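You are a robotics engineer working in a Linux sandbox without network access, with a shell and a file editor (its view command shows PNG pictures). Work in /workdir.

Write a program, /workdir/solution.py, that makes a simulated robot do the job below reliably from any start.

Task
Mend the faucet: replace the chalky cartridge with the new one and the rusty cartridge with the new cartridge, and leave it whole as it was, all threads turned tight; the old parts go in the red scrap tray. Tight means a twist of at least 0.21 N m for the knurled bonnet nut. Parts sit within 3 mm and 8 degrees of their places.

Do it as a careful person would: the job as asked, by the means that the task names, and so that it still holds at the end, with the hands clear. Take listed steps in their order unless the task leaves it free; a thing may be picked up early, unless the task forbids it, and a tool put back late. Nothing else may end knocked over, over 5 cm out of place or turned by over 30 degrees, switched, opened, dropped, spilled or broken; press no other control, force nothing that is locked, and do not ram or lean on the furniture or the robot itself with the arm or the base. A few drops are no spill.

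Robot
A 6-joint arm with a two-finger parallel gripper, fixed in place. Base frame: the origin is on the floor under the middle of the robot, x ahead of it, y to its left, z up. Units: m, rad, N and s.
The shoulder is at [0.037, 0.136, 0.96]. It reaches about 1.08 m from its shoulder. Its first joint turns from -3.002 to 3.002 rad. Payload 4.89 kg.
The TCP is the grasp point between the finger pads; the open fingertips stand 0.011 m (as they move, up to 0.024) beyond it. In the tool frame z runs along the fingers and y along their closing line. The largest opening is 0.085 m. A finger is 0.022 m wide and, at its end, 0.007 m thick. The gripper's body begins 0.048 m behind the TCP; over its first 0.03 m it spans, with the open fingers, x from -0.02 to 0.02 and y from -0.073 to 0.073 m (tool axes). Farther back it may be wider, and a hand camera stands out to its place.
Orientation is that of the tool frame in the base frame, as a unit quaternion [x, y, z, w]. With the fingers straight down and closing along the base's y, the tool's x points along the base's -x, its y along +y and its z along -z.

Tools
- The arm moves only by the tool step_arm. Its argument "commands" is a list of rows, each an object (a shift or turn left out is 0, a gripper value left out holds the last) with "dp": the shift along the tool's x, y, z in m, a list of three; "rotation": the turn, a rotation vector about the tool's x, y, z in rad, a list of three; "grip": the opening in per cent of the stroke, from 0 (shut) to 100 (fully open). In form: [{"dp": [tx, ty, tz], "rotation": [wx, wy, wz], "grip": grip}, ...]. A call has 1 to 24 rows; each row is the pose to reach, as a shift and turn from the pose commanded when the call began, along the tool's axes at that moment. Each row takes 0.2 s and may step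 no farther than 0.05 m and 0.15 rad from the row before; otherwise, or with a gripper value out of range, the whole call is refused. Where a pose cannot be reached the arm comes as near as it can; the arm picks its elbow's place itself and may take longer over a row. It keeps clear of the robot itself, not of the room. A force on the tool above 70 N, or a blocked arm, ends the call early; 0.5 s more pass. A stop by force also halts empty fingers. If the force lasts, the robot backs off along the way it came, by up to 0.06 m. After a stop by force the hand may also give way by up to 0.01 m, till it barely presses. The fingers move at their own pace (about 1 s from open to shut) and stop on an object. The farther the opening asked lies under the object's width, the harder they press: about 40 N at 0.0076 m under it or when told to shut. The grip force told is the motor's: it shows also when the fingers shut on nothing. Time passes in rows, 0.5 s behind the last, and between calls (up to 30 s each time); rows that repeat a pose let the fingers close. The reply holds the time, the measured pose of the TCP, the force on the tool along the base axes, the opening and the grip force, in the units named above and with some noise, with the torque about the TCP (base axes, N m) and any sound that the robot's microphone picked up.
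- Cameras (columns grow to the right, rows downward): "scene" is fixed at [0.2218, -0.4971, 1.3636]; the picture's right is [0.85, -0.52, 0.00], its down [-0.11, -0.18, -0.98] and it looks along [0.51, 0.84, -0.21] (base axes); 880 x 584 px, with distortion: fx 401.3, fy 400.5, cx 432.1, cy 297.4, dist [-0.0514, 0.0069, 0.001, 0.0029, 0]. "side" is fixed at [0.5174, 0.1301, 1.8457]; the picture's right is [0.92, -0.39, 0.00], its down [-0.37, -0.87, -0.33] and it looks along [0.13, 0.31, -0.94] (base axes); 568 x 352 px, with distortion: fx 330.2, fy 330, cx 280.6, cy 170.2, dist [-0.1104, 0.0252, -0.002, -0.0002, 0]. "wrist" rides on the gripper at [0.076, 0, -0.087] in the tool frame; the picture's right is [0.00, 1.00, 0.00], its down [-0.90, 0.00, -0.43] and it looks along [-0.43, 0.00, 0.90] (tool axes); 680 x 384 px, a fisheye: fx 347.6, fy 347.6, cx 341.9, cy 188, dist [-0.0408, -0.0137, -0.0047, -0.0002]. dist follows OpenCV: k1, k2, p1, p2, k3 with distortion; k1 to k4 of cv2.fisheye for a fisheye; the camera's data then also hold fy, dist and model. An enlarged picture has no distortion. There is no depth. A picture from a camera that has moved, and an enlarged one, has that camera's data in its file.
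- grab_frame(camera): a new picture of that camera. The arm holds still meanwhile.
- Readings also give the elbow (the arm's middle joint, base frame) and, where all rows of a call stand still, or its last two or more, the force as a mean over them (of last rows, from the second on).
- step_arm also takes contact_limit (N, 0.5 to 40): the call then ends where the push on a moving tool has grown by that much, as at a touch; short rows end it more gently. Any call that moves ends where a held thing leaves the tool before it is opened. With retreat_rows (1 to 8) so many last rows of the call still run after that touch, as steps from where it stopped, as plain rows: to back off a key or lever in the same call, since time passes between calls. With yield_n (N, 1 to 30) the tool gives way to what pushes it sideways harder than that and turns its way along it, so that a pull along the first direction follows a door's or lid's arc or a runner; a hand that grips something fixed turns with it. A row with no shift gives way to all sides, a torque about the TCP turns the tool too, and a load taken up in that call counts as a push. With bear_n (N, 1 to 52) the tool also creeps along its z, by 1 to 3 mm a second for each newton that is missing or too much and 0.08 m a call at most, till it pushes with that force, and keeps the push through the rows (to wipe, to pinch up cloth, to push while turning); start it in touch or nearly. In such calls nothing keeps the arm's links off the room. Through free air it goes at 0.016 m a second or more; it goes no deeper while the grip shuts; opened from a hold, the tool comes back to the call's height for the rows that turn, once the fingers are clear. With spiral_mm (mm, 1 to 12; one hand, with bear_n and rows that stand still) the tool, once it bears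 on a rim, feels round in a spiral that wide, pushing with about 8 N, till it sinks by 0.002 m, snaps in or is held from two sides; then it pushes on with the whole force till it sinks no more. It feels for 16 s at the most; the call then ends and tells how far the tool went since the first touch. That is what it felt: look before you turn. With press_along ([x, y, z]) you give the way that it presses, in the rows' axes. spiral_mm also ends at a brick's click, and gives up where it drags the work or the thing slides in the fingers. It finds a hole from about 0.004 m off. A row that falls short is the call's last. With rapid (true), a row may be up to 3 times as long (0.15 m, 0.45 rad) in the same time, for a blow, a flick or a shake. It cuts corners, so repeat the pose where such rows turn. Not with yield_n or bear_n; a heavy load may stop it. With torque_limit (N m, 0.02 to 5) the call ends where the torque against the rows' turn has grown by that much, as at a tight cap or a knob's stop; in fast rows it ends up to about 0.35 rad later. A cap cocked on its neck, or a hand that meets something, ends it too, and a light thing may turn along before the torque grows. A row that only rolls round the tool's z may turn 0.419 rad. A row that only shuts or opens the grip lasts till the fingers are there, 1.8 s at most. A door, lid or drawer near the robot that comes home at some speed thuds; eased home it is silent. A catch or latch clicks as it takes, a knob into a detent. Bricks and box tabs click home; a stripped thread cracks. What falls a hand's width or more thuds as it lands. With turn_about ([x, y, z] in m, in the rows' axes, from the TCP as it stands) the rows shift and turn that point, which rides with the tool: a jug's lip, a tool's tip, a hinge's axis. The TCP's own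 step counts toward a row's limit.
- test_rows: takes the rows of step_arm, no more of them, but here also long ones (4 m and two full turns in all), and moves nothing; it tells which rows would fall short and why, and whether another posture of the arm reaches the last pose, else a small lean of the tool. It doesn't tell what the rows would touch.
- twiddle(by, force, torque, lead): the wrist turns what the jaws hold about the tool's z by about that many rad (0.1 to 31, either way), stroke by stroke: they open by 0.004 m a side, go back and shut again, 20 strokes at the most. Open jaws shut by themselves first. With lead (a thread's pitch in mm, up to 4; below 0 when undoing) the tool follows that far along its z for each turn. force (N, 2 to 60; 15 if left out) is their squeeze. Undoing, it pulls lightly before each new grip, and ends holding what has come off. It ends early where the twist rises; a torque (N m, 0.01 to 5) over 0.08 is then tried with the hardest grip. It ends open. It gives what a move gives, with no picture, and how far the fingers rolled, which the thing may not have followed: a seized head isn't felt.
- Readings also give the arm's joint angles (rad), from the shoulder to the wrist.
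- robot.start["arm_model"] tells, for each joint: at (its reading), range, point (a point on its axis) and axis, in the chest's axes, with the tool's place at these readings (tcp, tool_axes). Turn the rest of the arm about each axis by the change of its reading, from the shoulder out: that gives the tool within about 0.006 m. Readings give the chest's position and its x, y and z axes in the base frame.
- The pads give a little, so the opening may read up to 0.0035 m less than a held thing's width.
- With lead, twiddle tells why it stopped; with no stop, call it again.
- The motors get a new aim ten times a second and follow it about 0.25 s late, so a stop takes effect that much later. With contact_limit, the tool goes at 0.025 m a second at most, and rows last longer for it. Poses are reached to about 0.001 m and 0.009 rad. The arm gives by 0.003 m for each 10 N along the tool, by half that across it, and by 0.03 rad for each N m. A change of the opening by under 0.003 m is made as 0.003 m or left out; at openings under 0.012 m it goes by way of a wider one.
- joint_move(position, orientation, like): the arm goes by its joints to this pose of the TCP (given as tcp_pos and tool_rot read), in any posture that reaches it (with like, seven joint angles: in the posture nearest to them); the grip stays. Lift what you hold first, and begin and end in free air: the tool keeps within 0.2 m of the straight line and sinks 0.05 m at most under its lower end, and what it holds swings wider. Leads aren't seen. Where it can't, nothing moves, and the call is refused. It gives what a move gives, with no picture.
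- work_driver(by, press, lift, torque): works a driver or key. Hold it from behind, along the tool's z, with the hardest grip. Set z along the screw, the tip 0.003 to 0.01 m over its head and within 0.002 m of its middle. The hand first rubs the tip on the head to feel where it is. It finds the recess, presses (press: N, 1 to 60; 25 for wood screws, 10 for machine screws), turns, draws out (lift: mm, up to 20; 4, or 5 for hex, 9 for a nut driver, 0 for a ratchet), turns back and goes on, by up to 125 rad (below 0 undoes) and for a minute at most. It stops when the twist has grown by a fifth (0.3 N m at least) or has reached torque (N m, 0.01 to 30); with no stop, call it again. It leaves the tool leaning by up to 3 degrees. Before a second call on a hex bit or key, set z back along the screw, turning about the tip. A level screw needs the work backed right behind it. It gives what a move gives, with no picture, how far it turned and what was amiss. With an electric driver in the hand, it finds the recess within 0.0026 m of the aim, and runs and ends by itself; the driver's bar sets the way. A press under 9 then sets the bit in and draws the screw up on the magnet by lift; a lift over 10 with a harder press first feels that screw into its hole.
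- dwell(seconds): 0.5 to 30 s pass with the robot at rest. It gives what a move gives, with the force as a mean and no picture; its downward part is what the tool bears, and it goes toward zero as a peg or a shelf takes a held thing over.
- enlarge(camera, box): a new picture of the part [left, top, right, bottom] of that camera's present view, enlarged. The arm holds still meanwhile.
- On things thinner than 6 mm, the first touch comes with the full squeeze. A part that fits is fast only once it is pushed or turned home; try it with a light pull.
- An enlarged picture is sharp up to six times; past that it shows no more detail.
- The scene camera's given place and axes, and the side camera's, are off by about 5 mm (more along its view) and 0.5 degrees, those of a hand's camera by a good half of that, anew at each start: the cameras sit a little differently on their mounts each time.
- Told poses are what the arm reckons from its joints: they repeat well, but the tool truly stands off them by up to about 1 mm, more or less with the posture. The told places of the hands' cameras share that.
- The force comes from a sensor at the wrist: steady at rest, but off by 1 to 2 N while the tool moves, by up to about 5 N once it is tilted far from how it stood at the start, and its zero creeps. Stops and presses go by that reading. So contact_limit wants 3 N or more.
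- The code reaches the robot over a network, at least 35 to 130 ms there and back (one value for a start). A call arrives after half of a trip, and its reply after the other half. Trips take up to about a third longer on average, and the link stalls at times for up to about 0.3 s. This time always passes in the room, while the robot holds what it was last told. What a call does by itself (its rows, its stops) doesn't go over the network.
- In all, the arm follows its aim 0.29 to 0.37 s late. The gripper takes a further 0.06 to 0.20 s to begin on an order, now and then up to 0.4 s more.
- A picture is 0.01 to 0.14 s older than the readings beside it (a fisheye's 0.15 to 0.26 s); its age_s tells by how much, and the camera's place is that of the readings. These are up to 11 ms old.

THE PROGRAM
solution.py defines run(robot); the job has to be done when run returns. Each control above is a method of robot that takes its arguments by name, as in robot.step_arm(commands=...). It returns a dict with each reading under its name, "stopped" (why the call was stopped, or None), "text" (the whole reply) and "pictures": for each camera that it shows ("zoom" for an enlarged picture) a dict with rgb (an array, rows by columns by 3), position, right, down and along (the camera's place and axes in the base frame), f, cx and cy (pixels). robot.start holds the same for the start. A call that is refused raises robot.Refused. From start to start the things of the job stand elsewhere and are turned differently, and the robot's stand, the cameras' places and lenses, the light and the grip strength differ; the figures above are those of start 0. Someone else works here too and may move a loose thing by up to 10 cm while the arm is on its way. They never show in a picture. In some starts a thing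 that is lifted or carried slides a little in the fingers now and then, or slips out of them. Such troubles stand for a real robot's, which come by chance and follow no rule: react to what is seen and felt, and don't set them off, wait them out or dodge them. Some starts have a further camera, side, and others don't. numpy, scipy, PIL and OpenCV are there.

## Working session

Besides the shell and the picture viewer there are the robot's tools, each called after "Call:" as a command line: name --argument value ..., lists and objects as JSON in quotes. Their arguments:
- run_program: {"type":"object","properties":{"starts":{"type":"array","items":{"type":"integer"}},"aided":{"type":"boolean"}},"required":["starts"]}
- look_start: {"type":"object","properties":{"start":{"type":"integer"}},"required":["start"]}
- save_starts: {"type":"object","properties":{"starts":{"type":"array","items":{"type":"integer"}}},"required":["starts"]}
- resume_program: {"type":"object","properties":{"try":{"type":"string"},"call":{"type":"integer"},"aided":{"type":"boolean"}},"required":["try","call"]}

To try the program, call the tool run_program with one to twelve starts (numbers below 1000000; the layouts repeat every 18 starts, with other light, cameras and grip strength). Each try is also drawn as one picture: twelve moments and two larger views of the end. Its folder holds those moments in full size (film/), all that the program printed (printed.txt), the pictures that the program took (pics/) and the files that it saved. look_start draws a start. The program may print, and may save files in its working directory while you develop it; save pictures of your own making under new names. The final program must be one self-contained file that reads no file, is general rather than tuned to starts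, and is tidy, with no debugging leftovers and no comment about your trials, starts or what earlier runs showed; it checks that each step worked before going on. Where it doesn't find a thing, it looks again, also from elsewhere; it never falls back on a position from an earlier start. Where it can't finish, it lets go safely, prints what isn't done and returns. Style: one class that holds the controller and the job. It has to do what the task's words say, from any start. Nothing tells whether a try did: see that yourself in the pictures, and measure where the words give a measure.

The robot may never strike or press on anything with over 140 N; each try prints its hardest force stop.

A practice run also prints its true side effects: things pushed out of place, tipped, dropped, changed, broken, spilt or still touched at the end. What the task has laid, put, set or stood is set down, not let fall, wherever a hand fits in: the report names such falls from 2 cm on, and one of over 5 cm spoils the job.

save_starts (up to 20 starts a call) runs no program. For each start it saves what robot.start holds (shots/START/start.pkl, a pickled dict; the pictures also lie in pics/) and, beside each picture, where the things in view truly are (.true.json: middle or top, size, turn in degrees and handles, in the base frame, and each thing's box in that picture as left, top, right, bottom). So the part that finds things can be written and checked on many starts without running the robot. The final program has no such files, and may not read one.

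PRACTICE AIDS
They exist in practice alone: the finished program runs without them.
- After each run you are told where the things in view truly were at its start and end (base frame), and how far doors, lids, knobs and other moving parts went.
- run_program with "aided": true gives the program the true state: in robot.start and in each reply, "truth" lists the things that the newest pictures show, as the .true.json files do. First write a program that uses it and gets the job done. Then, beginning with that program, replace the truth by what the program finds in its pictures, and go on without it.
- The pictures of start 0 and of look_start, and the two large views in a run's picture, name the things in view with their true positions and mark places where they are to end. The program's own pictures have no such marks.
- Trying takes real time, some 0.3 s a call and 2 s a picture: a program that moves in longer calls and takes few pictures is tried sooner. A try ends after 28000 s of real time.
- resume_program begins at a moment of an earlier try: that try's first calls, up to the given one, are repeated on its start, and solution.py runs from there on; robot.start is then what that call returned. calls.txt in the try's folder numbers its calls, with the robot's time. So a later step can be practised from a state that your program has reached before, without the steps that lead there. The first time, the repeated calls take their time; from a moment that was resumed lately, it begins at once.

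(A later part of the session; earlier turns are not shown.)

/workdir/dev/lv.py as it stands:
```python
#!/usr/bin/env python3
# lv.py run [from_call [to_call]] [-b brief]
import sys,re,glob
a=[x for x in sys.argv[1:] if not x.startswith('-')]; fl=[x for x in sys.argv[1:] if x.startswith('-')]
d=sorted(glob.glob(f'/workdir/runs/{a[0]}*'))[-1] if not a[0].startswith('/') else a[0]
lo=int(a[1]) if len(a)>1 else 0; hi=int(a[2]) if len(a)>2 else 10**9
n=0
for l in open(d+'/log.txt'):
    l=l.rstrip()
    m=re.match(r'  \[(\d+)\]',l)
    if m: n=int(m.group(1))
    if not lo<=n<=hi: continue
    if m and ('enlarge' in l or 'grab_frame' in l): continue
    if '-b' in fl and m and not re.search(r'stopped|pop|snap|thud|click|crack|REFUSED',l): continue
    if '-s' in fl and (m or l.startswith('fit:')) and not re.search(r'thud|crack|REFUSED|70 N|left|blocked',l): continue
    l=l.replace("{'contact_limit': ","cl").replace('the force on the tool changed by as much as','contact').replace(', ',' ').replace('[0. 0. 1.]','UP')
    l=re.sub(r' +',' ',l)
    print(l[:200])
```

View /workdir/runs/016_start1/film.png

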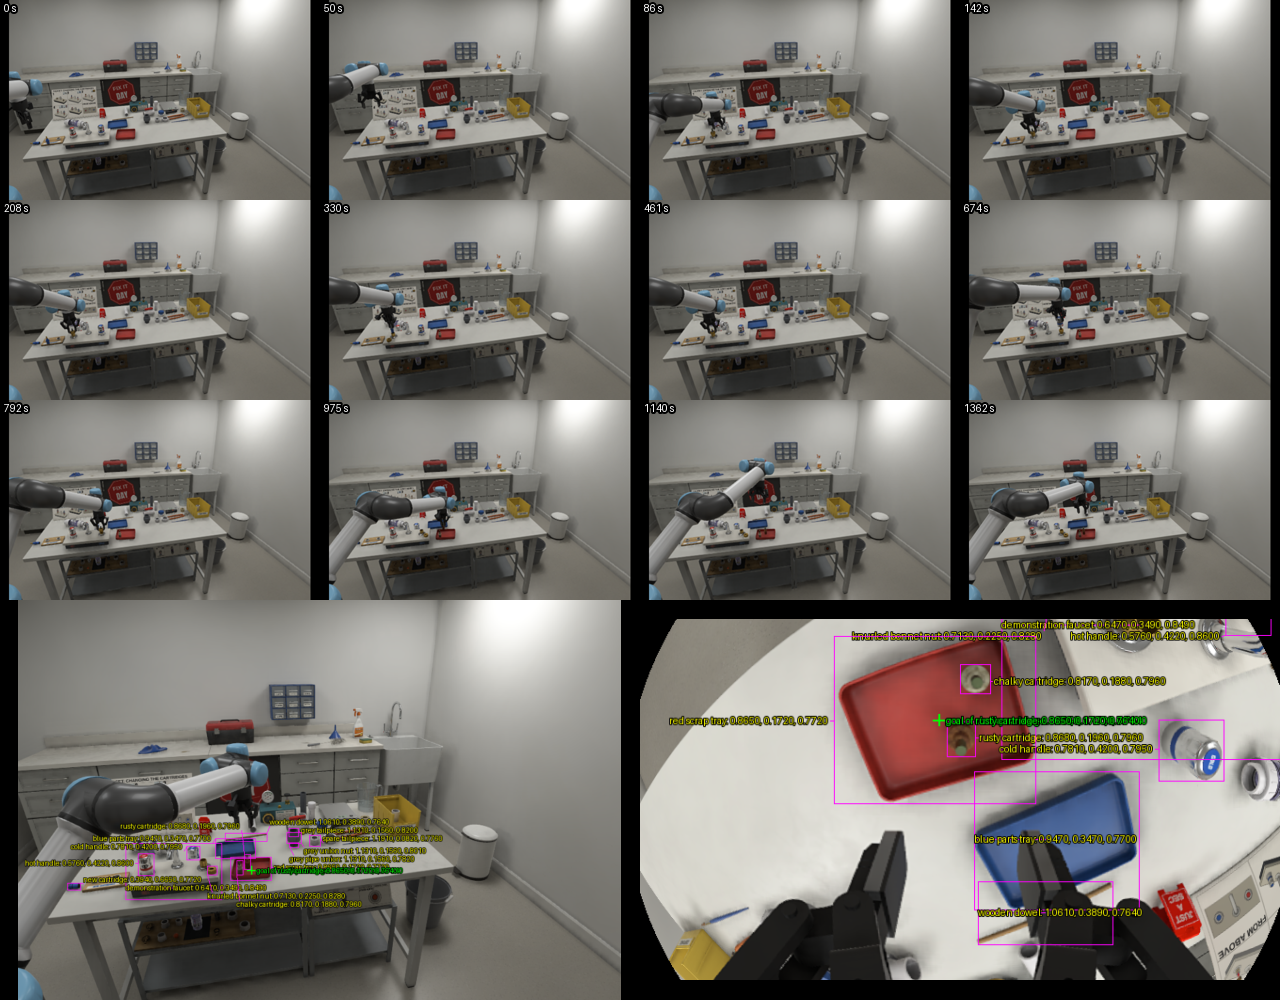

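```bash
cd /workdir && dev/lv.py 016 59 210 | cut -c1-150
```

```text
fit: [59] hot handle q0.98 [0.6778 0.524 0.76 ] UP err[-0.2 0. 0.5]
fit: [59] hot handle q0.98 [0.6777 0.524 0.7601] UP err[-0.3 0. 0.6]
take_off_nut == hot valve call 59
 [60] t90 2r g70 p[0.6774 0.524 0.8779] q6 0.096 F[0.0 0.3 -0.9] Tz-0.01 w0.0593
 [61] t93 10r p[0.5758 0.4213 0.931] q6 0.054 F[0.5 0.5 -0.4] Tz-0.01 w0.0593
fit: [62] hot nut q0.75 [0.5743 0.4217 0.8467] UP err[-0.7 -0.3 2.2]
fit: [62] hot nut q0.62 [0.5753 0.4223 0.8448] UP err[0.3 0.3 0.3]
unscrew == hot valve call 62
 [63] t95 4r p[0.5748 0.4217 0.9028] q6 -0.206 F[-0.2 0.4 -0.4] Tz0.0 w0.0593
 [64] t97 7r cl6} p[0.5756 0.422 0.8734] q6 -0.206 F[0.3 0.0 -0.1] Tz0.01 w0.0593
 [65] t98 3r p[0.5756 0.422 0.8734] q6 -0.206 F[0.3 0.2 -0.1] Tz0.0 w0.0593
 [66] t100 3r p[0.5755 0.4221 0.8724] q6 -0.202 F[0.0 0.1 -0.1] Tz0.0 w0.0593
 [67] t101 1r p[0.5755 0.4221 0.8724] q6 -0.202 F[0.1 0.0 0.0] Tz0.0 w0.0593
 [68] t102 2r g55 p[0.5755 0.4221 0.8724] q6 -0.202 F[0.2 -0.3 0.0] Tz-0.01 w0.0471
 [69] t104 3r p[0.5752 0.4218 0.8725] q6 0.003 F[0.0 -0.2 -0.2] Tz-0.01 w0.0471
 [70] t106 2r g0 p[0.5751 0.422 0.8726] q6 0.003 F[-0.3 0.5 -0.1] Tz-0.01 w0.0333
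 [71] t110 20r p[0.5754 0.4223 0.8731] q6 -2.751 F[0.2 0.4 -0.5] Tz-0.04 w0.0333
 [72] t112 3r p[0.5754 0.4223 0.8731] q6 -2.751 F[0.3 -0.1 -6.0] Tz-0.02 w0.0333
 [73] t113 1r p[0.5754 0.4223 0.8731] q6 -2.751 F[-0.7 -0.3 -0.4] Tz0.01 w0.0333
 [74] t114 1r p[0.5754 0.4223 0.8731] q6 -2.751 F[0.0 -0.2 -0.5] Tz0.02 w0.0333
 [75] t115 2r g55 p[0.5754 0.4223 0.8731] q6 -2.751 F[0.0 0.0 -0.3] Tz-0.01 w0.0467
 [76] t119 16r p[0.5753 0.4222 0.873] q6 2.752 F[0.7 0.2 0.0] Tz-0.02 w0.0467
 [77] t121 2r g0 p[0.5752 0.4222 0.8731] q6 2.752 F[0.1 0.4 0.4] Tz-0.02 w0.0333
 [78] t126 24r p[0.5752 0.4221 0.8739] q6 -0.545 F[0.4 -0.1 -0.7] Tz-0.05 w0.0333
 [79] t130 16r p[0.5752 0.422 0.8744] q6 -2.749 F[0.3 -0.3 -0.4] Tz-0.04 w0.0333
 [80] t132 3r p[0.5752 0.422 0.8744] q6 -2.749 F[0.4 0.1 -5.9] Tz-0.01 w0.0333
 [81] t133 1r p[0.5752 0.422 0.8744] q6 -2.749 F[-0.7 -0.7 -1.0] Tz-0.01 w0.0333
 [82] t134 1r p[0.5752 0.422 0.8744] q6 -2.749 F[0.1 -0.5 -0.7] Tz-0.01 w0.0333
 [83] t135 2r g55 p[0.5752 0.422 0.8744] q6 -2.749 F[0.0 -0.1 -0.5] Tz0.0 w0.0471
 [84] t139 16r p[0.5751 0.4218 0.8743] q6 2.752 F[-0.1 0.1 -0.2] Tz-0.01 w0.0471
 [85] t142 2r g0 p[0.5751 0.4219 0.8745] q6 2.751 F[-0.6 0.3 -0.3] Tz0.0 w0.0333
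 [86] t147 24r p[0.5755 0.4222 0.8754] q6 -0.548 F[-0.2 -0.2 -0.7] Tz-0.04 w0.0333
 [87] t151 16r p[0.5752 0.4221 0.8759] q6 -2.754 F[-1.8 2.4 -0.7] Tz-0.04 w0.0333
 [88] t153 3r p[0.5752 0.4221 0.8759] q6 -2.752 F[-0.1 0.1 -6.2] Tz0.02 w0.0333
 [89] t154 1r p[0.5752 0.4221 0.8759] q6 -2.751 F[-0.9 -0.6 -1.4] Tz0.02 w0.0333
 [90] t155 1r p[0.5752 0.4221 0.8759] q6 -2.751 F[-0.3 -0.2 -0.9] Tz0.02 w0.0333
 [91] t156 2r g55 p[0.5757 0.4214 0.876] q6 -2.752 F[0.1 -0.1 -0.5] Tz-0.01 w0.0467
 [92] t160 16r p[0.5757 0.4216 0.876] q6 2.752 F[-0.5 0.3 -0.8] Tz-0.01 w0.0467
 [93] t162 2r g0 p[0.575 0.4221 0.876] q6 2.752 F[-2.1 2.1 -0.4] Tz-0.01 w0.0333
 [94] t168 24r p[0.5754 0.4224 0.8769] q6 -0.548 F[0.0 0.1 -0.6] Tz-0.04 w0.0333
 [95] t172 16r p[0.5752 0.4223 0.8774] q6 -2.745 F[-0.4 0.4 -0.6] Tz-0.05 w0.0333
 [96] t173 3r p[0.5751 0.422 0.8774] q6 -2.745 F[0.7 0.2 -6.1] Tz-0.01 w0.0333
 [97] t174 1r p[0.5751 0.422 0.8773] q6 -2.745 F[-0.8 -0.2 -1.5] Tz0.0 w0.0333
 [98] t175 1r p[0.5751 0.422 0.8773] q6 -2.745 F[0.0 -0.1 -0.8] Tz0.0 w0.0333
 [99] t177 2r g55 p[0.5751 0.422 0.8773] q6 -2.745 F[0.4 0.3 -0.6] Tz-0.01 w0.0467
 [100] t181 16r p[0.5754 0.4216 0.8774] q6 2.749 F[0.1 0.5 -0.4] Tz-0.01 w0.0467
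 [101] t182 2r g0 p[0.5749 0.4221 0.8776] q6 2.747 F[-1.8 1.8 -0.3] Tz-0.01 w0.0333
 [102] t188 24r p[0.5755 0.4224 0.8783] q6 -0.553 F[4.1 1.7 -0.4] Tz-0.04 w0.0333
 [103] t192 16r p[0.5747 0.4222 0.8788] q6 -2.752 F[-1.2 3.1 -0.1] Tz-0.04 w0.0333
 [104] t193 3r p[0.5747 0.4222 0.8788] q6 -2.751 F[0.3 0.5 -5.5] Tz0.02 w0.0333
 [105] t194 1r p[0.5747 0.4222 0.8788] q6 -2.751 F[-0.6 -0.2 -0.8] Tz0.02 w0.0333
 [106] t195 1r p[0.5747 0.4222 0.8788] q6 -2.751 F[0.0 0.2 -0.2] Tz0.01 w0.0333
 [107] t196 2r g55 p[0.5751 0.4217 0.8788] q6 -2.751 F[0.1 0.7 -0.1] Tz-0.01 w0.0467
 [108] t200 16r p[0.5752 0.4217 0.8787] q6 2.747 F[0.2 0.3 -0.9] Tz-0.02 w0.0467
 [109] t202 2r g0 p[0.5749 0.422 0.8788] q6 2.747 F[-1.5 1.7 -0.5] Tz-0.01 w0.0333
 [110] t208 24r p[0.575 0.422 0.8791] q6 -0.55 F[0.0 0.4 -0.4] Tz-0.01 w0.0333
 [111] t212 16r p[0.5753 0.422 0.8796] q6 -2.752 F[0.1 0.3 -0.4] Tz0.0 w0.0333
 [112] t213 2r p[0.5754 0.422 0.8819] q6 -2.751 F[0.2 0.2 -0.9] Tz-0.01 w0.0333
 [113] t216 14r cl12} p[0.5751 0.422 0.9217] q6 -2.751 F[0.2 0.0 -1.0] Tz-0.01 w0.0333
plan_placing: [0.5252 0.3999 0.8201] UP z[-0.0022 -0.0002 -1. ] x[ 0.9957 0.0923 -0.0022]
 [114] t219 7r p[0.5254 0.3993 0.87] q6 -2.745 F[0.2 0.7 -0.1] Tz0.0 w0.0333
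fit: [115] hot nut q0.69 [0.5242 0.3993 0.8407] [0.0678 0.0103 0.9976] err[-1.2 -0.6 -0.8]
fit: [115] hot nut q0.69 [0.5242 0.3993 0.8407] [0.0678 0.0103 0.9976] err[-1.2 -0.6 -0.8]
fit: [115] hot nut q0.69 [0.5242 0.3993 0.8407] [0.068 0.0103 0.9976] err[-1.2 -0.6 -0.8]
fit: [115] hot nut q0.69 [0.5242 0.3993 0.8407] [0.0678 0.0103 0.9976] err[-1.2 -0.6 -0.8]
fit: [115] hot nut q0.69 [0.5242 0.3993 0.8407] [0.0678 0.0103 0.9976] err[-1.2 -0.6 -0.8]
fit: [115] hot nut q0.69 [0.5242 0.3993 0.8407] [0.0678 0.0103 0.9976] err[-1.2 -0.6 -0.8]
fit: [115] hot nut q0.69 [0.5242 0.3993 0.8407] [0.0678 0.0103 0.9976] err[-1.2 -0.6 -0.8]
measure_hold: hot nut hold [-1.0794 -0. 29.297 ] [ 0.0665 0. -0.9978]
 [116] t220 3r p[0.5239 0.3999 0.8747] q6 -2.733 F[-0.2 0.1 -0.6] Tz-0.01 w0.0333
 [117] t223 8r cl4} p[0.5243 0.4001 0.8532] q6 -2.733 F[-0.5 0.4 -0.4] Tz-0.01 w0.0333
 [118] t226 18r cl3.5} p[0.5245 0.3999 0.8493] q6 -2.735 F[0.1 0.5 -0.1] Tz0.0 w0.0333 stopped in row 11: contact was asked; the commanded pose now li
 [119] t227 2r g58 p[0.5245 0.3999 0.8494] q6 -2.735 F[0.1 0.4 -0.2] Tz0.0 w0.0492
take_off_nut == hot valve call 119
 [120] t228 2r g58 p[0.5245 0.3999 0.8493] q6 -2.735 F[0.2 0.2 -0.2] Tz0.01 w0.0492
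 [121] t234 24r p[0.5259 0.3999 0.921] q6 0.045 F[0.0 0.4 0.1] Tz-0.01 w0.0492
 [122] t235 3r p[0.5258 0.3997 0.9058] q6 0.044 F[0.1 0.5 0.1] Tz0.0 w0.0488
fit: [123] hot nut q0.75 [0.5265 0.3999 0.8195] UP err[ 0.5 -0.1 -0. ]
fit: [123] hot nut q0.73 [0.5262 0.3998 0.8201] UP err[ 0.2 -0.2 0.6]
scrap_cartridge == hot valve call 123
pick chalky cartridge [0.5751 0.4219 0.8245] UP
 [124] t237 2r g35 p[0.5257 0.3997 0.9059] q6 0.044 F[0.1 0.8 -0.1] Tz0.01 w0.03
 [125] t239 5r p[0.5746 0.422 0.9128] q6 0.321 F[0.0 -0.2 -0.8] Tz0.0 w0.03
 [126] t241 6r cl6} p[0.5749 0.4224 0.883] q6 0.321 F[0.1 0.3 -0.4] Tz0.0 w0.03
 [127] t243 2r g0 p[0.5749 0.4224 0.8831] q6 0.321 F[0.0 0.4 0.1] Tz0.0 w0.0137
 [128] t246 13r cl40} p[0.5753 0.4224 0.9204] q6 0.321 F[0.2 0.3 -1.0] Tz-0.02 w0.0137
 [129] t250 15r p[0.7269 0.2603 1.0744] q6 -0.176 F[0.2 0.3 -1.1] Tz-0.01 w0.0137
plan_placing: [0.8172 0.1879 0.7641] UP z[ 0.0039 0.0015 -1. ] x[-0.9313 -0.3642 -0.0041]
 [131] t254 14r p[0.8172 0.1884 0.8623] q6 -0.302 F[0.2 0.6 -0.2] Tz0.0 w0.0137
 [133] t256 3r p[0.8175 0.1876 0.8473] q6 -0.302 F[0.2 0.6 -0.1] Tz-0.01 w0.0137
 [134] t257 4r cl4} p[0.8169 0.1877 0.8362] q6 -0.302 F[0.2 0.7 -0.5] Tz0.0 w0.0137
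 [135] t263 24r cl3.5} p[0.817 0.1879 0.8229] q6 -0.302 F[0.5 0.3 0.1] Tz0.01 w0.0137 stopped in row 24: contact was asked; the commanded pose now lie
 [136] t264 2r g35 p[0.817 0.188 0.8229] q6 -0.302 F[0.1 0.3 -0.4] Tz0.01 w0.0296
scrap_cartridge == hot valve call 136
 [137] t268 13r p[0.8151 0.1881 1.0747] q6 -0.159 F[0.7 0.0 -0.4] Tz-0.01 w0.0296
 [138] t270 2r g100 p[0.8151 0.1881 1.0747] q6 -0.159 F[0.7 -0.1 -0.4] Tz-0.01 w0.0847
fit_cartridge == hot valve call 139
 [140] t274 18r p[0.5746 0.422 0.9348] q6 0.998 F[0.0 0.5 0.1] Tz0.01 w0.0847
 [142] t280 22r p[0.5747 0.4222 0.9349] q6 -1.405 F[0.1 0.4 -0.1] Tz0.01 w0.0847
fit: [143] hot valve q0.63 [0.5751 0.4221 0.8245] UP err[-148.9 -230.9 48. ]
centre hot valve moves [-0.012 0.1778]
 [144] t281 2r g100 p[0.5747 0.4222 0.9349] q6 -1.405 F[0.3 0.2 -0.1] Tz0.0 w0.0847
 [145] t285 14r p[0.4483 0.5704 0.8914] q6 0.061 F[0.4 0.1 0.1] Tz-0.01 w0.0847
fit: [146] new cartridge q0.81 [0.4487 0.5701 0.773 ] UP err[-0.3 -0.9 1. ]
pick new cartridge [0.4487 0.5701 0.773 ] UP
 [147] t287 2r g35 p[0.4483 0.5704 0.8915] q6 0.065 F[0.4 0.3 -0.1] Tz0.0 w0.0293
 [148] t288 3r p[0.449 0.5699 0.8618] q6 0.063 F[0.3 0.8 0.4] Tz0.0 w0.0293
 [149] t291 7r cl6} p[0.4483 0.5702 0.8311] q6 0.065 F[-0.1 0.6 0.1] Tz0.01 w0.0293
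 [150] t292 2r g0 p[0.4484 0.5702 0.8311] q6 0.073 F[-0.2 0.7 0.0] Tz0.01 w0.0141
 [151] t294 3r cl12} p[0.4482 0.57 0.8391] q6 0.073 F[-0.2 0.8 -1.1] Tz-0.02 w0.0141
plan_placing: [0.5751 0.4221 0.8245] UP z[-0. 0. -1.] x[-0.9972 0.0746 0. ]
 [152] t297 12r p[0.5743 0.4217 0.9264] q6 0.562 F[0.1 1.3 -0.5] Tz0.0 w0.0141
fit: [153] new cartridge q0.88 [0.5747 0.4215 0.8663] [ 0.0213 -0.0036 0.9998] err[ 0.4 -0.6 -0.7]
measure_hold: new cartridge hold [-0.6916 -0. 60.1005] [-0.0174 0. -0.9998]
 [154] t299 3r p[0.573 0.4221 0.9283] q6 0.567 F[0.2 0.2 -0.9] Tz-0.01 w0.0141
 [155] t300 3r p[0.5733 0.4219 0.917] q6 0.567 F[0.1 0.4 -0.1] Tz0.0 w0.0141
 [156] t302 3r p[0.5735 0.422 0.9171] q6 0.562 F[0.2 0.6 -0.4] Tz0.0 w0.0141
 [157] t307 24r cl4} p[0.5737 0.4221 0.8857] q6 0.562 F[1.1 1.2 -0.4] Tz0.01 w0.0141 stopped in row 24: contact was asked; the commanded pose now lies
 [158] t308 3r p[0.5737 0.4221 0.8841] q6 0.562 F[0.0 0.7 0.0] Tz0.01 w0.0141
 [159] t310 3r p[0.5738 0.4221 0.8836] q6 0.562 F[-0.3 0.6 2.7] Tz0.0 w0.0141
 [160] t311 3r p[0.5738 0.4221 0.8836] q6 0.56 F[-0.8 0.1 6.9] Tz0.01 w0.0141
 [161] t312 1r p[0.5739 0.4221 0.8836] q6 0.56 F[-1.2 -0.2 9.2] Tz0.02 w0.0141
 [162] t313 3r p[0.5739 0.4221 0.8836] q6 0.562 F[-0.5 0.5 2.9] Tz0.01 w0.0141
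 [163] t314 1r p[0.5739 0.4221 0.8836] q6 0.562 F[-0.3 0.5 2.8] Tz0.01 w0.0141
 [164] t315 1r p[0.5739 0.4221 0.8836] q6 0.562 F[-0.1 0.6 0.5] Tz0.01 w0.0141
 [165] t317 2r g35 p[0.5738 0.4221 0.8836] q6 0.562 F[-0.1 0.4 0.1] Tz0.0 w0.0296
fit_cartridge == hot valve call 165
 [166] t318 2r g35 p[0.5739 0.4221 0.8836] q6 0.562 F[-0.1 0.6 0.2] Tz0.01 w0.0296
 [167] t320 7r p[0.5754 0.4221 0.9433] q6 0.318 F[0.2 0.8 -0.6] Tz0.01 w0.0296
fit: [168] new cartridge q0.99 [0.5736 0.4217 0.8275] UP err[-1.4 -0.3 3.5]
pick new cartridge [0.5736 0.4217 0.8275] UP
 [169] t322 2r g35 p[0.5754 0.4221 0.9434] q6 0.318 F[0.2 0.8 -0.9] Tz0.0 w0.0296
 [170] t323 3r p[0.5732 0.4215 0.9161] q6 0.323 F[0.1 0.8 0.4] Tz0.0 w0.0296
 [171] t325 7r cl6} p[0.5739 0.4215 0.8861] q6 0.321 F[0.2 1.2 0.0] Tz0.02 w0.0296
 [172] t327 2r g0 p[0.574 0.4216 0.8861] q6 0.323 F[0.0 1.2 0.2] Tz0.01 w0.0141
 [173] t330 12r cl12} p[0.5738 0.4218 0.9202] q6 0.323 F[0.2 1.2 -0.9] Tz0.0 w0.0141
plan_placing: [0.5751 0.4221 0.8245] UP z[ 0.0057 0.0009 -1. ] x[-0.9866 -0.1632 -0.0058]
 [174] t332 5r p[0.5751 0.4224 0.9267] q6 0.323 F[0.0 0.7 -0.9] Tz0.0 w0.0141
fit: [175] new cartridge q0.90 [0.5766 0.4225 0.8641] [0.0159 0.0052 0.9999] err[ 1.1 -0.3 -0.9]
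measure_hold: new cartridge hold [-1.1361 0. 62.6497] [-0.0224 -0. -0.9997]
 [176] t334 3r p[0.5724 0.4214 0.9314] q6 0.325 F[0.8 0.8 -1.0] Tz-0.01 w0.0141
 [177] t335 3r p[0.5725 0.4214 0.9207] q6 0.325 F[0.4 0.6 -0.3] Tz0.01 w0.0141
 [178] t337 3r p[0.5725 0.4214 0.9208] q6 0.325 F[0.2 0.5 -0.3] Tz0.0 w0.0141
 [179] t338 3r p[0.5727 0.4214 0.9196] q6 0.323 F[0.2 0.6 -0.1] Tz0.01 w0.0141
 [180] t344 24r cl4} p[0.5731 0.4217 0.8861] q6 0.323 F[0.6 1.3 0.6] Tz0.01 w0.0141 stopped in row 24: contact was asked; the commanded pose now lies 
 [181] t345 3r p[0.5731 0.4218 0.8861] q6 0.323 F[0.4 0.3 4.7] Tz0.01 w0.0141
 [182] t346 2r p[0.5732 0.4219 0.886] q6 0.323 F[-0.2 0.4 8.8] Tz0.0 w0.0141
 [183] t348 1r p[0.5733 0.4219 0.886] q6 0.323 F[0.0 0.4 8.9] Tz-0.01 w0.0141
 [184] t348 1r p[0.5733 0.422 0.8859] q6 0.323 F[-0.4 0.4 9.0] Tz0.0 w0.0141
 [185] t350 3r p[0.5733 0.422 0.8859] q6 0.325 F[0.0 0.8 5.1] Tz0.01 w0.0141
 [186] t351 2r p[0.5733 0.422 0.8859] q6 0.323 F[0.7 1.0 0.7] Tz0.0 w0.0141
 [187] t353 2r g35 p[0.5733 0.422 0.8859] q6 0.323 F[0.3 1.2 0.2] Tz0.01 w0.0293
fit_cartridge == hot valve call 187
 [188] t354 2r g35 p[0.5733 0.4219 0.8859] q6 0.323 F[0.3 1.1 0.1] Tz0.01 w0.0293
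 [189] t356 6r p[0.5742 0.4225 0.9424] q6 0.325 F[-0.1 0.7 -0.9] Tz-0.01 w0.0293
fit: [190] new cartridge q0.98 [0.5735 0.4218 0.8275] UP err[-1.5 -0.2 3.5]
pick new cartridge [0.5735 0.4218 0.8275] UP
 [191] t357 2r g35 p[0.5742 0.4225 0.9425] q6 0.325 F[0.2 0.4 -0.7] Tz0.0 w0.0293
 [192] t359 3r p[0.5732 0.4219 0.9168] q6 0.321 F[0.0 0.9 0.2] Tz0.01 w0.0293
 [193] t361 7r cl6} p[0.5731 0.422 0.8859] q6 0.321 F[0.2 0.5 0.0] Tz0.01 w0.0293
 [194] t363 2r g0 p[0.5731 0.422 0.8859] q6 0.321 F[0.1 0.5 0.3] Tz0.01 w0.0141
 [195] t366 12r cl12} p[0.5737 0.4216 0.92] q6 0.321 F[0.5 0.8 -0.7] Tz0.0 w0.0141
plan_placing: [0.5751 0.4221 0.8245] UP z[-0.0039 -0.0007 -1. ] x[-0.9866 -0.1634 0.004 ]
 [196] t368 5r p[0.5745 0.4223 0.9266] q6 0.321 F[0.4 0.9 -0.9] Tz-0.01 w0.0141
fit: [197] new cartridge q0.91 [0.5766 0.4224 0.8635] [0.0203 0.003 0.9998] err[ 1.3 -0.5 -1.5]
measure_hold: new cartridge hold [-2.3514 -0. 63.1061] [-0.0165 -0. -0.9999]
 [198] t369 3r p[0.5721 0.4217 0.9318] q6 0.325 F[0.4 1.0 -0.8] Tz0.01 w0.0141
 [199] t371 3r p[0.5713 0.4216 0.9205] q6 0.325 F[0.7 1.0 0.3] Tz0.01 w0.0141
 [200] t377 24r cl4} p[0.5723 0.4217 0.8862] q6 0.325 F[0.7 1.3 0.6] Tz0.01 w0.0141 stopped in row 24: contact was asked; the commanded pose now lies 
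 [201] t378 3r p[0.5724 0.4218 0.8861] q6 0.325 F[0.0 1.0 4.5] Tz0.01 w0.0141
 [202] t379 2r p[0.5724 0.4217 0.8862] q6 0.325 F[1.6 2.4 8.6] Tz0.0 w0.0141
 [203] t380 1r p[0.5724 0.4217 0.8861] q6 0.325 F[1.5 2.3 8.4] Tz0.01 w0.0141
 [204] t381 1r p[0.5726 0.4218 0.8859] q6 0.325 F[1.7 2.6 10.1] Tz0.02 w0.0141
 [205] t383 3r p[0.5726 0.4218 0.8859] q6 0.325 F[2.3 3.0 4.4] Tz0.02 w0.0141
 [206] t384 2r p[0.5726 0.4218 0.8859] q6 0.325 F[2.8 3.0 2.1] Tz0.01 w0.0141
 [207] t385 2r g35 p[0.5717 0.4209 0.8851] q6 0.325 F[0.3 1.2 0.3] Tz0.01 w0.0293
fit_cartridge == hot valve call 207
 [208] t387 2r g35 p[0.5717 0.4209 0.8851] q6 0.325 F[0.2 1.0 0.2] Tz0.01 w0.0293
 [209] t389 6r p[0.575 0.4218 0.9425] q6 0.312 F[0.1 0.8 -0.1] Tz-0.01 w0.0293
fit: [210] new cartridge q0.98 [0.5735 0.4215 0.8272] UP err[-1.5 -0.5 3.2]
fit: [210] new cartridge q0.98 [0.5748 0.4217 0.8245] UP err[-0.2 -0.3 0.5]
centre hot valve moves [-0.2918 -0.4623]
fit_nut == hot valve call 210
```

```bash
cd /workdir && dev/lv.py 016 211 345 | cut -c1-135 | awk '!s[$0]++'
```

```text
 [211] t390 2r g58 p[0.575 0.4218 0.9425] q6 0.312 F[0.2 0.8 -0.3] Tz0.0 w0.0492
 [212] t393 8r p[0.5264 0.4 0.9067] q6 0.044 F[0.5 0.7 0.5] Tz0.01 w0.0492
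fit: [213] hot nut q0.73 [0.5264 0.3998 0.8193] UP err[ 0.4 -0.2 -0.2]
fit: [213] hot nut q0.73 [0.526 0.3997 0.8201] UP err[ 0. -0.3 0.6]
pick hot nut [0.526 0.3997 0.8201] UP
 [214] t394 2r g58 p[0.5264 0.4 0.9068] q6 0.044 F[0.5 0.9 0.5] Tz0.01 w0.0492
 [215] t396 3r p[0.5255 0.3995 0.8759] q6 0.044 F[0.5 0.5 0.3] Tz0.02 w0.0492
 [216] t398 6r cl6} p[0.5259 0.3997 0.8464] q6 0.044 F[0.7 1.4 0.5] Tz0.01 w0.0492
 [217] t400 2r g0 p[0.5259 0.3996 0.8464] q6 0.044 F[0.6 1.1 0.7] Tz0.0 w0.0333
 [218] t401 3r cl12} p[0.526 0.3998 0.8544] q6 0.044 F[0.3 1.4 -1.3] Tz0.0 w0.0333
plan_placing: [0.5748 0.4217 0.851 ] UP z[ 0.0004 0.0002 -1. ] x[-0.9017 -0.4325 -0.0004]
 [219] t404 8r p[0.5746 0.4214 0.9299] q6 0.038 F[0.0 0.5 -0.9] Tz0.0 w0.0333
fit: [220] hot nut q0.75 [0.5756 0.4219 0.9025] [-0.0228 -0.0131 0.9997] err[ 0.4 -0.2 -1. ]
measure_hold: hot nut hold [-1.1525 -0. 27.4442] [ 0.0258 0. -0.9997]
 [221] t405 3r p[0.5745 0.4216 0.9309] q6 0.038 F[0.0 0.6 -1.1] Tz0.0 w0.0333
 [222] t406 3r p[0.5747 0.4215 0.9202] q6 0.038 F[0.3 1.1 -0.2] Tz0.01 w0.0333
 [223] t412 24r cl4} p[0.574 0.4213 0.8844] q6 0.038 F[0.7 0.9 0.2] Tz0.02 w0.0333
 [224] t414 6r cl4} p[0.5743 0.4217 0.8772] q6 0.04 F[0.5 1.1 -1.3] Tz0.01 w0.0333 stopped in row 6: contact was asked; the commanded p
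 [225] t415 2r p[0.5744 0.4216 0.8771] q6 0.038 F[1.1 0.6 -0.5] Tz0.01 w0.0333
 [226] t416 2r p[0.5744 0.4216 0.877] q6 0.038 F[0.8 0.8 2.1] Tz0.02 w0.0333
 [227] t417 1r p[0.5744 0.4216 0.877] q6 0.038 F[0.9 0.8 0.0] Tz0.01 w0.0333
 [228] t419 2r g58 p[0.5744 0.4216 0.877] q6 0.038 F[0.9 0.8 -0.1] Tz0.01 w0.0488
fit_nut == hot valve call 228
 [229] t420 2r g58 p[0.5743 0.4216 0.877] q6 0.038 F[1.1 0.7 -0.1] Tz0.02 w0.0488
 [230] t422 6r p[0.5746 0.4216 0.9387] q6 0.056 F[0.5 0.4 -1.0] Tz0.0 w0.0488
fit: [231] hot nut q0.63 [0.5736 0.4212 0.8525] UP err[-1.4 -0.8 2. ]
fit: [231] hot nut q0.61 [0.5746 0.4216 0.851 ] UP err[-0.4 -0.4 0.5]
tighten == hot valve call 231
 [232] t424 4r p[0.5746 0.4217 0.9069] q6 -0.199 F[0.2 0.9 0.3] Tz0.01 w0.0488
 [233] t426 6r cl6} p[0.5752 0.4212 0.8769] q6 -0.201 F[0.7 0.5 0.1] Tz0.02 w0.0488
 [234] t427 3r p[0.5752 0.4212 0.877] q6 -0.201 F[0.6 0.7 0.0] Tz0.01 w0.0488
 [235] t429 3r p[0.5752 0.4212 0.877] q6 -0.204 F[0.2 0.5 0.1] Tz0.01 w0.0488
 [236] t430 3r p[0.5747 0.422 0.8772] q6 -0.202 F[0.5 0.5 0.1] Tz0.01 w0.0488
 [237] t431 1r p[0.5747 0.422 0.8772] q6 -0.202 F[0.3 0.5 0.0] Tz0.01 w0.0488
 [238] t432 2r g55 p[0.5747 0.422 0.8772] q6 -0.202 F[0.2 0.7 -0.1] Tz0.01 w0.0488
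 [239] t434 3r p[0.5747 0.422 0.8772] q6 0.002 F[0.8 1.1 0.0] Tz0.01 w0.0488
 [240] t435 2r g36 p[0.5747 0.422 0.8772] q6 0.002 F[0.6 1.2 0.0] Tz0.01 w0.0329
 [241] t436 1r p[0.5747 0.422 0.8772] q6 0.002 F[1.0 1.2 0.1] Tz0.0 w0.0329
 [242] t438 2r g55 p[0.5747 0.422 0.8772] q6 0.002 F[0.7 1.1 0.0] Tz0.0 w0.0471
 [243] t440 6r p[0.5747 0.4215 0.8767] q6 -1.573 F[0.7 1.2 -0.5] Tz0.01 w0.0471
 [244] t441 2r g36 p[0.5747 0.4216 0.8768] q6 -1.571 F[0.5 1.0 -0.4] Tz0.0 w0.0329
 [245] t442 1r p[0.5747 0.4216 0.8768] q6 -1.571 F[0.5 1.2 -0.4] Tz0.0 w0.0329
 [246] t444 2r g55 p[0.5747 0.4216 0.8767] q6 -1.571 F[0.4 1.2 -0.3] Tz0.0 w0.0471
 [247] t446 5r p[0.5747 0.4217 0.8768] q6 -2.754 F[0.0 0.6 -0.4] Tz0.0 w0.0471
 [248] t448 2r g36 p[0.5747 0.4217 0.8769] q6 -2.754 F[0.1 0.7 -0.1] Tz0.0 w0.0333
 [249] t449 2r p[0.5748 0.4217 0.8769] q6 -2.754 F[-0.4 0.0 4.2] Tz0.02 w0.0333
 [250] t452 11r p[0.5745 0.4216 0.8765] q6 -1.354 F[-0.5 0.2 4.4] Tz0.04 w0.0333
 [251] t455 11r p[0.5742 0.4218 0.8762] q6 0.045 F[0.1 1.2 4.2] Tz0.03 w0.0333
 [252] t458 11r p[0.5745 0.422 0.8762] q6 1.447 F[-0.6 0.5 4.0] Tz0.04 w0.0333
 [253] t461 10r p[0.5748 0.4219 0.8759] q6 2.751 F[-0.4 0.6 4.2] Tz0.03 w0.0333
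 [254] t462 1r p[0.5748 0.4219 0.8759] q6 2.752 F[0.2 0.9 0.0] Tz0.03 w0.0333
 [255] t463 2r g55 p[0.5748 0.4219 0.8759] q6 2.752 F[0.1 0.9 -0.3] Tz0.0 w0.0477
 [256] t467 16r p[0.5752 0.4224 0.8761] q6 -2.751 F[0.2 0.9 -0.2] Tz0.0 w0.0477
 [257] t469 2r g36 p[0.5752 0.4222 0.8763] q6 -2.751 F[0.3 1.0 -0.1] Tz0.0 w0.0333
 [258] t470 2r p[0.5752 0.4222 0.8762] q6 -2.751 F[-0.5 0.4 4.1] Tz-0.01 w0.0333
 [259] t473 11r p[0.5746 0.4212 0.8758] q6 -1.356 F[-0.4 0.5 4.7] Tz0.05 w0.0333
 [260] t476 11r p[0.5741 0.4215 0.8755] q6 0.047 F[-3.0 -1.7 5.1] Tz0.03 w0.0333
 [261] t479 11r p[0.5745 0.4219 0.875] q6 1.442 F[-0.4 2.7 4.6] Tz0.04 w0.0333
 [262] t482 10r p[0.575 0.422 0.8746] q6 2.747 F[0.6 1.1 2.7] Tz0.03 w0.0333
 [263] t483 1r p[0.575 0.422 0.8746] q6 2.747 F[0.8 1.2 0.1] Tz0.01 w0.0333
 [264] t484 2r g55 p[0.575 0.422 0.8747] q6 2.747 F[0.6 0.6 -0.1] Tz0.0 w0.0471
 [265] t488 16r p[0.5745 0.4217 0.8748] q6 -2.751 F[0.1 1.4 -0.3] Tz0.0 w0.0471
 [266] t490 2r g36 p[0.5745 0.4217 0.8748] q6 -2.751 F[-0.1 1.3 -0.2] Tz0.0 w0.0333
 [267] t492 2r p[0.5745 0.4217 0.8748] q6 -2.751 F[-0.2 1.1 2.0] Tz-0.01 w0.0333
 [268] t494 11r p[0.5747 0.4219 0.8745] q6 -1.358 F[-0.1 0.7 4.5] Tz0.03 w0.0333
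 [269] t498 11r p[0.5747 0.4221 0.8744] q6 0.047 F[-0.7 0.7 4.0] Tz0.04 w0.0333
 [270] t500 11r p[0.5746 0.4218 0.874] q6 1.443 F[-0.1 0.5 4.4] Tz0.04 w0.0333
 [271] t503 10r p[0.5743 0.4215 0.8734] q6 2.749 F[0.1 1.0 5.1] Tz0.03 w0.0333
 [272] t504 1r p[0.5743 0.4215 0.8734] q6 2.751 F[0.8 1.4 0.7] Tz0.03 w0.0333
 [273] t506 2r g55 p[0.5743 0.4215 0.8734] q6 2.751 F[0.2 0.9 0.1] Tz0.0 w0.0471
 [274] t510 16r p[0.5745 0.4217 0.8731] q6 -2.751 F[-0.1 0.7 0.1] Tz0.0 w0.0471
 [275] t511 2r g36 p[0.5745 0.4218 0.8732] q6 -2.751 F[0.3 0.5 0.0] Tz0.0 w0.0333
 [276] t513 2r p[0.5745 0.4218 0.8732] q6 -2.751 F[-0.2 0.5 2.3] Tz0.0 w0.0333
 [277] t516 11r p[0.5746 0.4217 0.8729] q6 -1.347 F[0.3 0.4 2.3] Tz0.04 w0.0333
 [278] t519 11r p[0.5745 0.4217 0.8728] q6 0.052 F[0.7 0.3 2.5] Tz0.03 w0.0333
 [279] t522 11r p[0.5744 0.4217 0.8725] q6 1.45 F[1.2 0.9 2.7] Tz0.03 w0.0333
 [280] t524 10r p[0.5743 0.4218 0.872] q6 2.749 F[0.7 1.3 3.0] Tz0.04 w0.0333
 [281] t525 1r p[0.5743 0.4218 0.872] q6 2.749 F[0.9 1.6 0.4] Tz-0.03 w0.0333
 [282] t527 2r g55 p[0.5743 0.4218 0.872] q6 2.749 F[0.1 1.2 0.2] Tz0.0 w0.0471
 [283] t531 16r p[0.5745 0.4219 0.8723] q6 -2.745 F[0.3 0.8 0.3] Tz0.0 w0.0471
 [284] t532 2r g36 p[0.5745 0.4219 0.8724] q6 -2.752 F[0.2 0.5 -0.1] Tz0.02 w0.0333
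 [285] t534 2r p[0.5745 0.4219 0.8724] q6 -2.752 F[-0.6 0.6 4.6] Tz0.0 w0.0333
 [286] t537 11r p[0.5744 0.4217 0.872] q6 -1.354 F[-0.4 1.0 4.4] Tz0.03 w0.0333
 [287] t540 11r p[0.5742 0.4218 0.8716] q6 0.047 F[0.3 0.7 4.6] Tz0.03 w0.0333
 [288] t543 11r p[0.5745 0.4218 0.8714] q6 1.449 F[0.2 0.5 4.3] Tz0.03 w0.0333
 [289] t545 10r p[0.5746 0.4217 0.8711] q6 2.745 F[0.3 0.8 4.5] Tz0.07 w0.0333
 [290] t546 1r p[0.5746 0.4217 0.8711] q6 2.747 F[0.9 1.2 0.1] Tz0.06 w0.0333
 [291] t548 2r g55 p[0.5746 0.4217 0.8711] q6 2.747 F[0.7 0.8 -0.3] Tz0.0 w0.0477
 [292] t552 16r p[0.5747 0.4218 0.8713] q6 -2.752 F[0.3 1.2 0.0] Tz0.0 w0.0477
 [293] t554 2r g36 p[0.5747 0.4217 0.8714] q6 -2.752 F[0.3 1.1 0.1] Tz0.0 w0.0333
 [294] t555 2r p[0.5747 0.4217 0.8714] q6 -2.752 F[0.1 1.0 2.8] Tz0.0 w0.0333
 [295] t558 11r p[0.5746 0.4216 0.87] q6 -1.358 F[0.3 1.0 0.1] Tz0.21 w0.0333
 [296] t559 1r p[0.5746 0.4216 0.87] q6 -1.356 F[-0.7 0.6 0.8] Tz0.11 w0.0333
 [297] t560 2r g55 p[0.5746 0.4216 0.87] q6 -1.354 F[0.4 0.7 -0.2] Tz-0.01 w0.0471
 [298] t562 3r p[0.5746 0.4216 0.8699] q6 -1.002 F[0.1 0.9 0.0] Tz-0.01 w0.0471
 [299] t563 2r g0 p[0.5745 0.4216 0.87] q6 -1.002 F[1.3 1.6 0.1] Tz0.01 w0.0333
 [300] t564 1r p[0.5745 0.4216 0.87] q6 -0.979 F[1.0 1.4 0.1] Tz0.34 w0.0333
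 [301] t566 2r g58 p[0.5745 0.4216 0.87] q6 -0.96 F[0.1 1.5 0.1] Tz0.0 w0.0488
fit_nut == hot valve call 301
 [302] t567 2r g58 p[0.5745 0.4216 0.87] q6 -0.96 F[0.2 1.4 0.0] Tz0.0 w0.0488
 [303] t571 13r p[0.5745 0.4217 0.9312] q6 0.054 F[0.5 1.1 -0.3] Tz-0.01 w0.0488
fit: [304] hot nut q0.69 [0.5733 0.4211 0.8462] UP err[-0.7 -0.9 1.7]
fit: [304] hot nut q0.66 [0.574 0.4215 0.8448] UP err[ 0. -0.5 0.3]
fit_handle == hot valve call 304
 [305] t572 2r g70 p[0.5745 0.4217 0.9311] q6 0.054 F[0.7 1.1 -0.1] Tz-0.01 w0.06
 [306] t575 10r p[0.6775 0.5244 0.8778] q6 0.093 F[0.6 1.3 0.1] Tz0.0 w0.06
fit: [307] hot handle q0.97 [0.678 0.524 0.7601] UP err[-0. 0. 0.6]
fit: [307] hot handle q0.97 [0.678 0.524 0.7601] UP err[-0. -0. 0.6]
pick hot handle [0.678 0.524 0.7601] UP
 [308] t577 2r g70 p[0.6775 0.5243 0.8779] q6 0.093 F[0.7 1.4 0.2] Tz-0.01 w0.06
 [309] t578 3r p[0.6779 0.5232 0.8481] q6 0.091 F[0.5 1.1 0.6] Tz0.0 w0.06
 [310] t580 7r cl6} p[0.6778 0.5242 0.8182] q6 0.093 F[0.3 1.0 0.3] Tz0.0 w0.06
 [311] t582 2r g0 p[0.6777 0.5242 0.8182] q6 0.098 F[0.0 0.8 0.2] Tz0.0 w0.0428
 [312] t583 3r cl12} p[0.6778 0.5242 0.8259] q6 0.098 F[-0.1 1.1 -1.0] Tz0.0 w0.0428
plan_placing: [0.5748 0.4217 0.8245] UP z[-0.0018 -0.0008 -1. ] x[-0.9041 -0.4274 0.002 ]
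 [313] t587 12r p[0.5746 0.4219 0.9614] q6 0.044 F[0.9 1.6 -0.9] Tz-0.01 w0.0428
fit: [314] hot handle q0.93 [0.5748 0.4218 0.9038] [-0.0121 -0.0062 0.9999] err[-0.6 -0.5 0.3]
measure_hold: hot handle hold [-0.2524 -0. 57.5917] [ 0.0156 0. -0.9999]
cap_turn: 196.0
 [315] t592 24r p[0.5737 0.4216 0.9608] q6 -2.812 F[0.4 1.6 -0.6] Tz0.0 w0.0428
 [316] t594 3r p[0.5737 0.4217 0.9502] q6 -2.812 F[0.0 1.5 -0.4] Tz-0.01 w0.0428
 [317] t599 24r cl4} p[0.5741 0.4219 0.9148] q6 -2.812 F[0.1 1.1 -0.4] Tz-0.01 w0.0428
 [318] t605 24r cl4} p[0.5743 0.4217 0.8837] q6 -2.812 F[-0.1 1.5 0.7] Tz0.0 w0.0428 stopped in row 24: contact was asked; the commande
 [319] t606 3r p[0.5744 0.4217 0.8836] q6 -2.812 F[-0.3 0.8 4.7] Tz0.0 w0.0428
 [320] t607 1r p[0.5744 0.4218 0.8835] q6 -2.812 F[-0.9 1.0 6.8] Tz0.01 w0.0428
 [321] t609 3r p[0.5744 0.4219 0.8836] q6 -2.812 F[-0.4 1.3 3.0] Tz0.0 w0.0428
 [322] t610 1r p[0.5743 0.4218 0.8837] q6 -2.812 F[-0.3 1.5 0.7] Tz-0.01 w0.0428
 [323] t611 2r g70 p[0.5743 0.4218 0.8837] q6 -2.812 F[0.1 1.3 0.3] Tz0.0 w0.06
fit_handle == hot valve call 323
 [324] t613 2r g71 p[0.5743 0.4218 0.8837] q6 -2.812 F[-0.1 1.2 0.3] Tz0.0 w0.06
 [325] t618 24r p[0.5747 0.4215 0.9421] q6 0.058 F[0.0 1.4 -0.3] Tz0.0 w0.06
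 [326] t620 3r p[0.5745 0.4216 0.9421] q6 0.056 F[0.1 1.4 -0.4] Tz-0.01 w0.06
fit: [327] hot handle q0.97 [0.5749 0.4217 0.8253] UP err[-0.1 -0.3 -0.2]
fit: [327] hot handle q0.97 [0.5751 0.4218 0.8245] UP err[ 0.1 -0.2 -1. ]
press_home == hot valve call 327
 [328] t622 4r p[0.5746 0.4219 0.9354] q6 -0.204 F[-0.4 1.4 -0.1] Tz0.01 w0.06
 [329] t623 2r g0 p[0.5746 0.4219 0.9355] q6 -0.204 F[-0.1 1.4 0.0] Tz0.0 w0.0
 [330] t625 3r p[0.5745 0.4217 0.9255] q6 -0.204 F[0.1 0.9 0.3] Tz0.01 w0.0
 [331] t628 12r {'bear_n': 40} p[0.5744 0.4217 0.9186] q6 -0.204 F[-7.2 -2.2 40.4] Tz-0.01 w0.0 snap
 [332] t629 3r p[0.575 0.4212 0.9267] q6 -0.202 F[-0.3 1.4 -0.5] Tz-0.01 w0.0
pick hot handle [0.5748 0.4217 0.8245] UP
 [333] t631 2r g70 p[0.575 0.4212 0.9268] q6 -0.202 F[-0.3 1.4 -0.4] Tz-0.01 w0.06
 [334] t633 3r p[0.5749 0.4219 0.9122] q6 -0.201 F[-0.4 1.1 0.2] Tz0.0 w0.06
 [335] t635 6r cl6} p[0.5747 0.4222 0.8828] q6 -0.204 F[0.0 1.5 0.1] Tz0.01 w0.06
 [336] t636 3r p[0.5747 0.4221 0.883] q6 -0.204 F[0.1 1.4 -0.1] Tz0.01 w0.06
 [337] t638 3r p[0.5745 0.4221 0.8823] q6 -0.204 F[0.2 1.4 0.2] Tz0.0 w0.06
 [338] t639 2r g0 p[0.5747 0.422 0.8824] q6 -0.202 F[0.3 1.1 0.3] Tz0.0 w0.0435
 [339] t640 2r p[0.5747 0.422 0.8824] q6 -0.202 F[0.5 1.4 -5.0] Tz-0.02 w0.0435
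 [340] t642 1r p[0.5747 0.422 0.8824] q6 -0.202 F[-0.5 0.6 0.2] Tz-0.02 w0.0435
 [341] t643 2r g70 p[0.5747 0.422 0.8824] q6 -0.202 F[0.5 1.4 0.3] Tz0.0 w0.0597
fit_handle == hot valve call 341
 [342] t644 2r g70 p[0.5747 0.422 0.8824] q6 -0.202 F[0.4 1.3 0.1] Tz0.0 w0.0597
 [343] t646 7r p[0.5747 0.422 0.9423] q6 0.052 F[0.4 1.6 -0.2] Tz-0.01 w0.0597
fit: [344] hot handle q0.96 [0.5746 0.4218 0.8241] UP err[ 0.6 -0.2 -0.4]
fit: [344] hot handle q0.96 [0.5745 0.4217 0.8245] UP err[ 0.5 -0.3 -0. ]
take_off_handle == cold valve call 344
 [345] t650 11r p[0.5072 0.4929 1.075] q6 -0.187 F[0.6 1.1 -0.4] Tz-0.01 w0.0597
```

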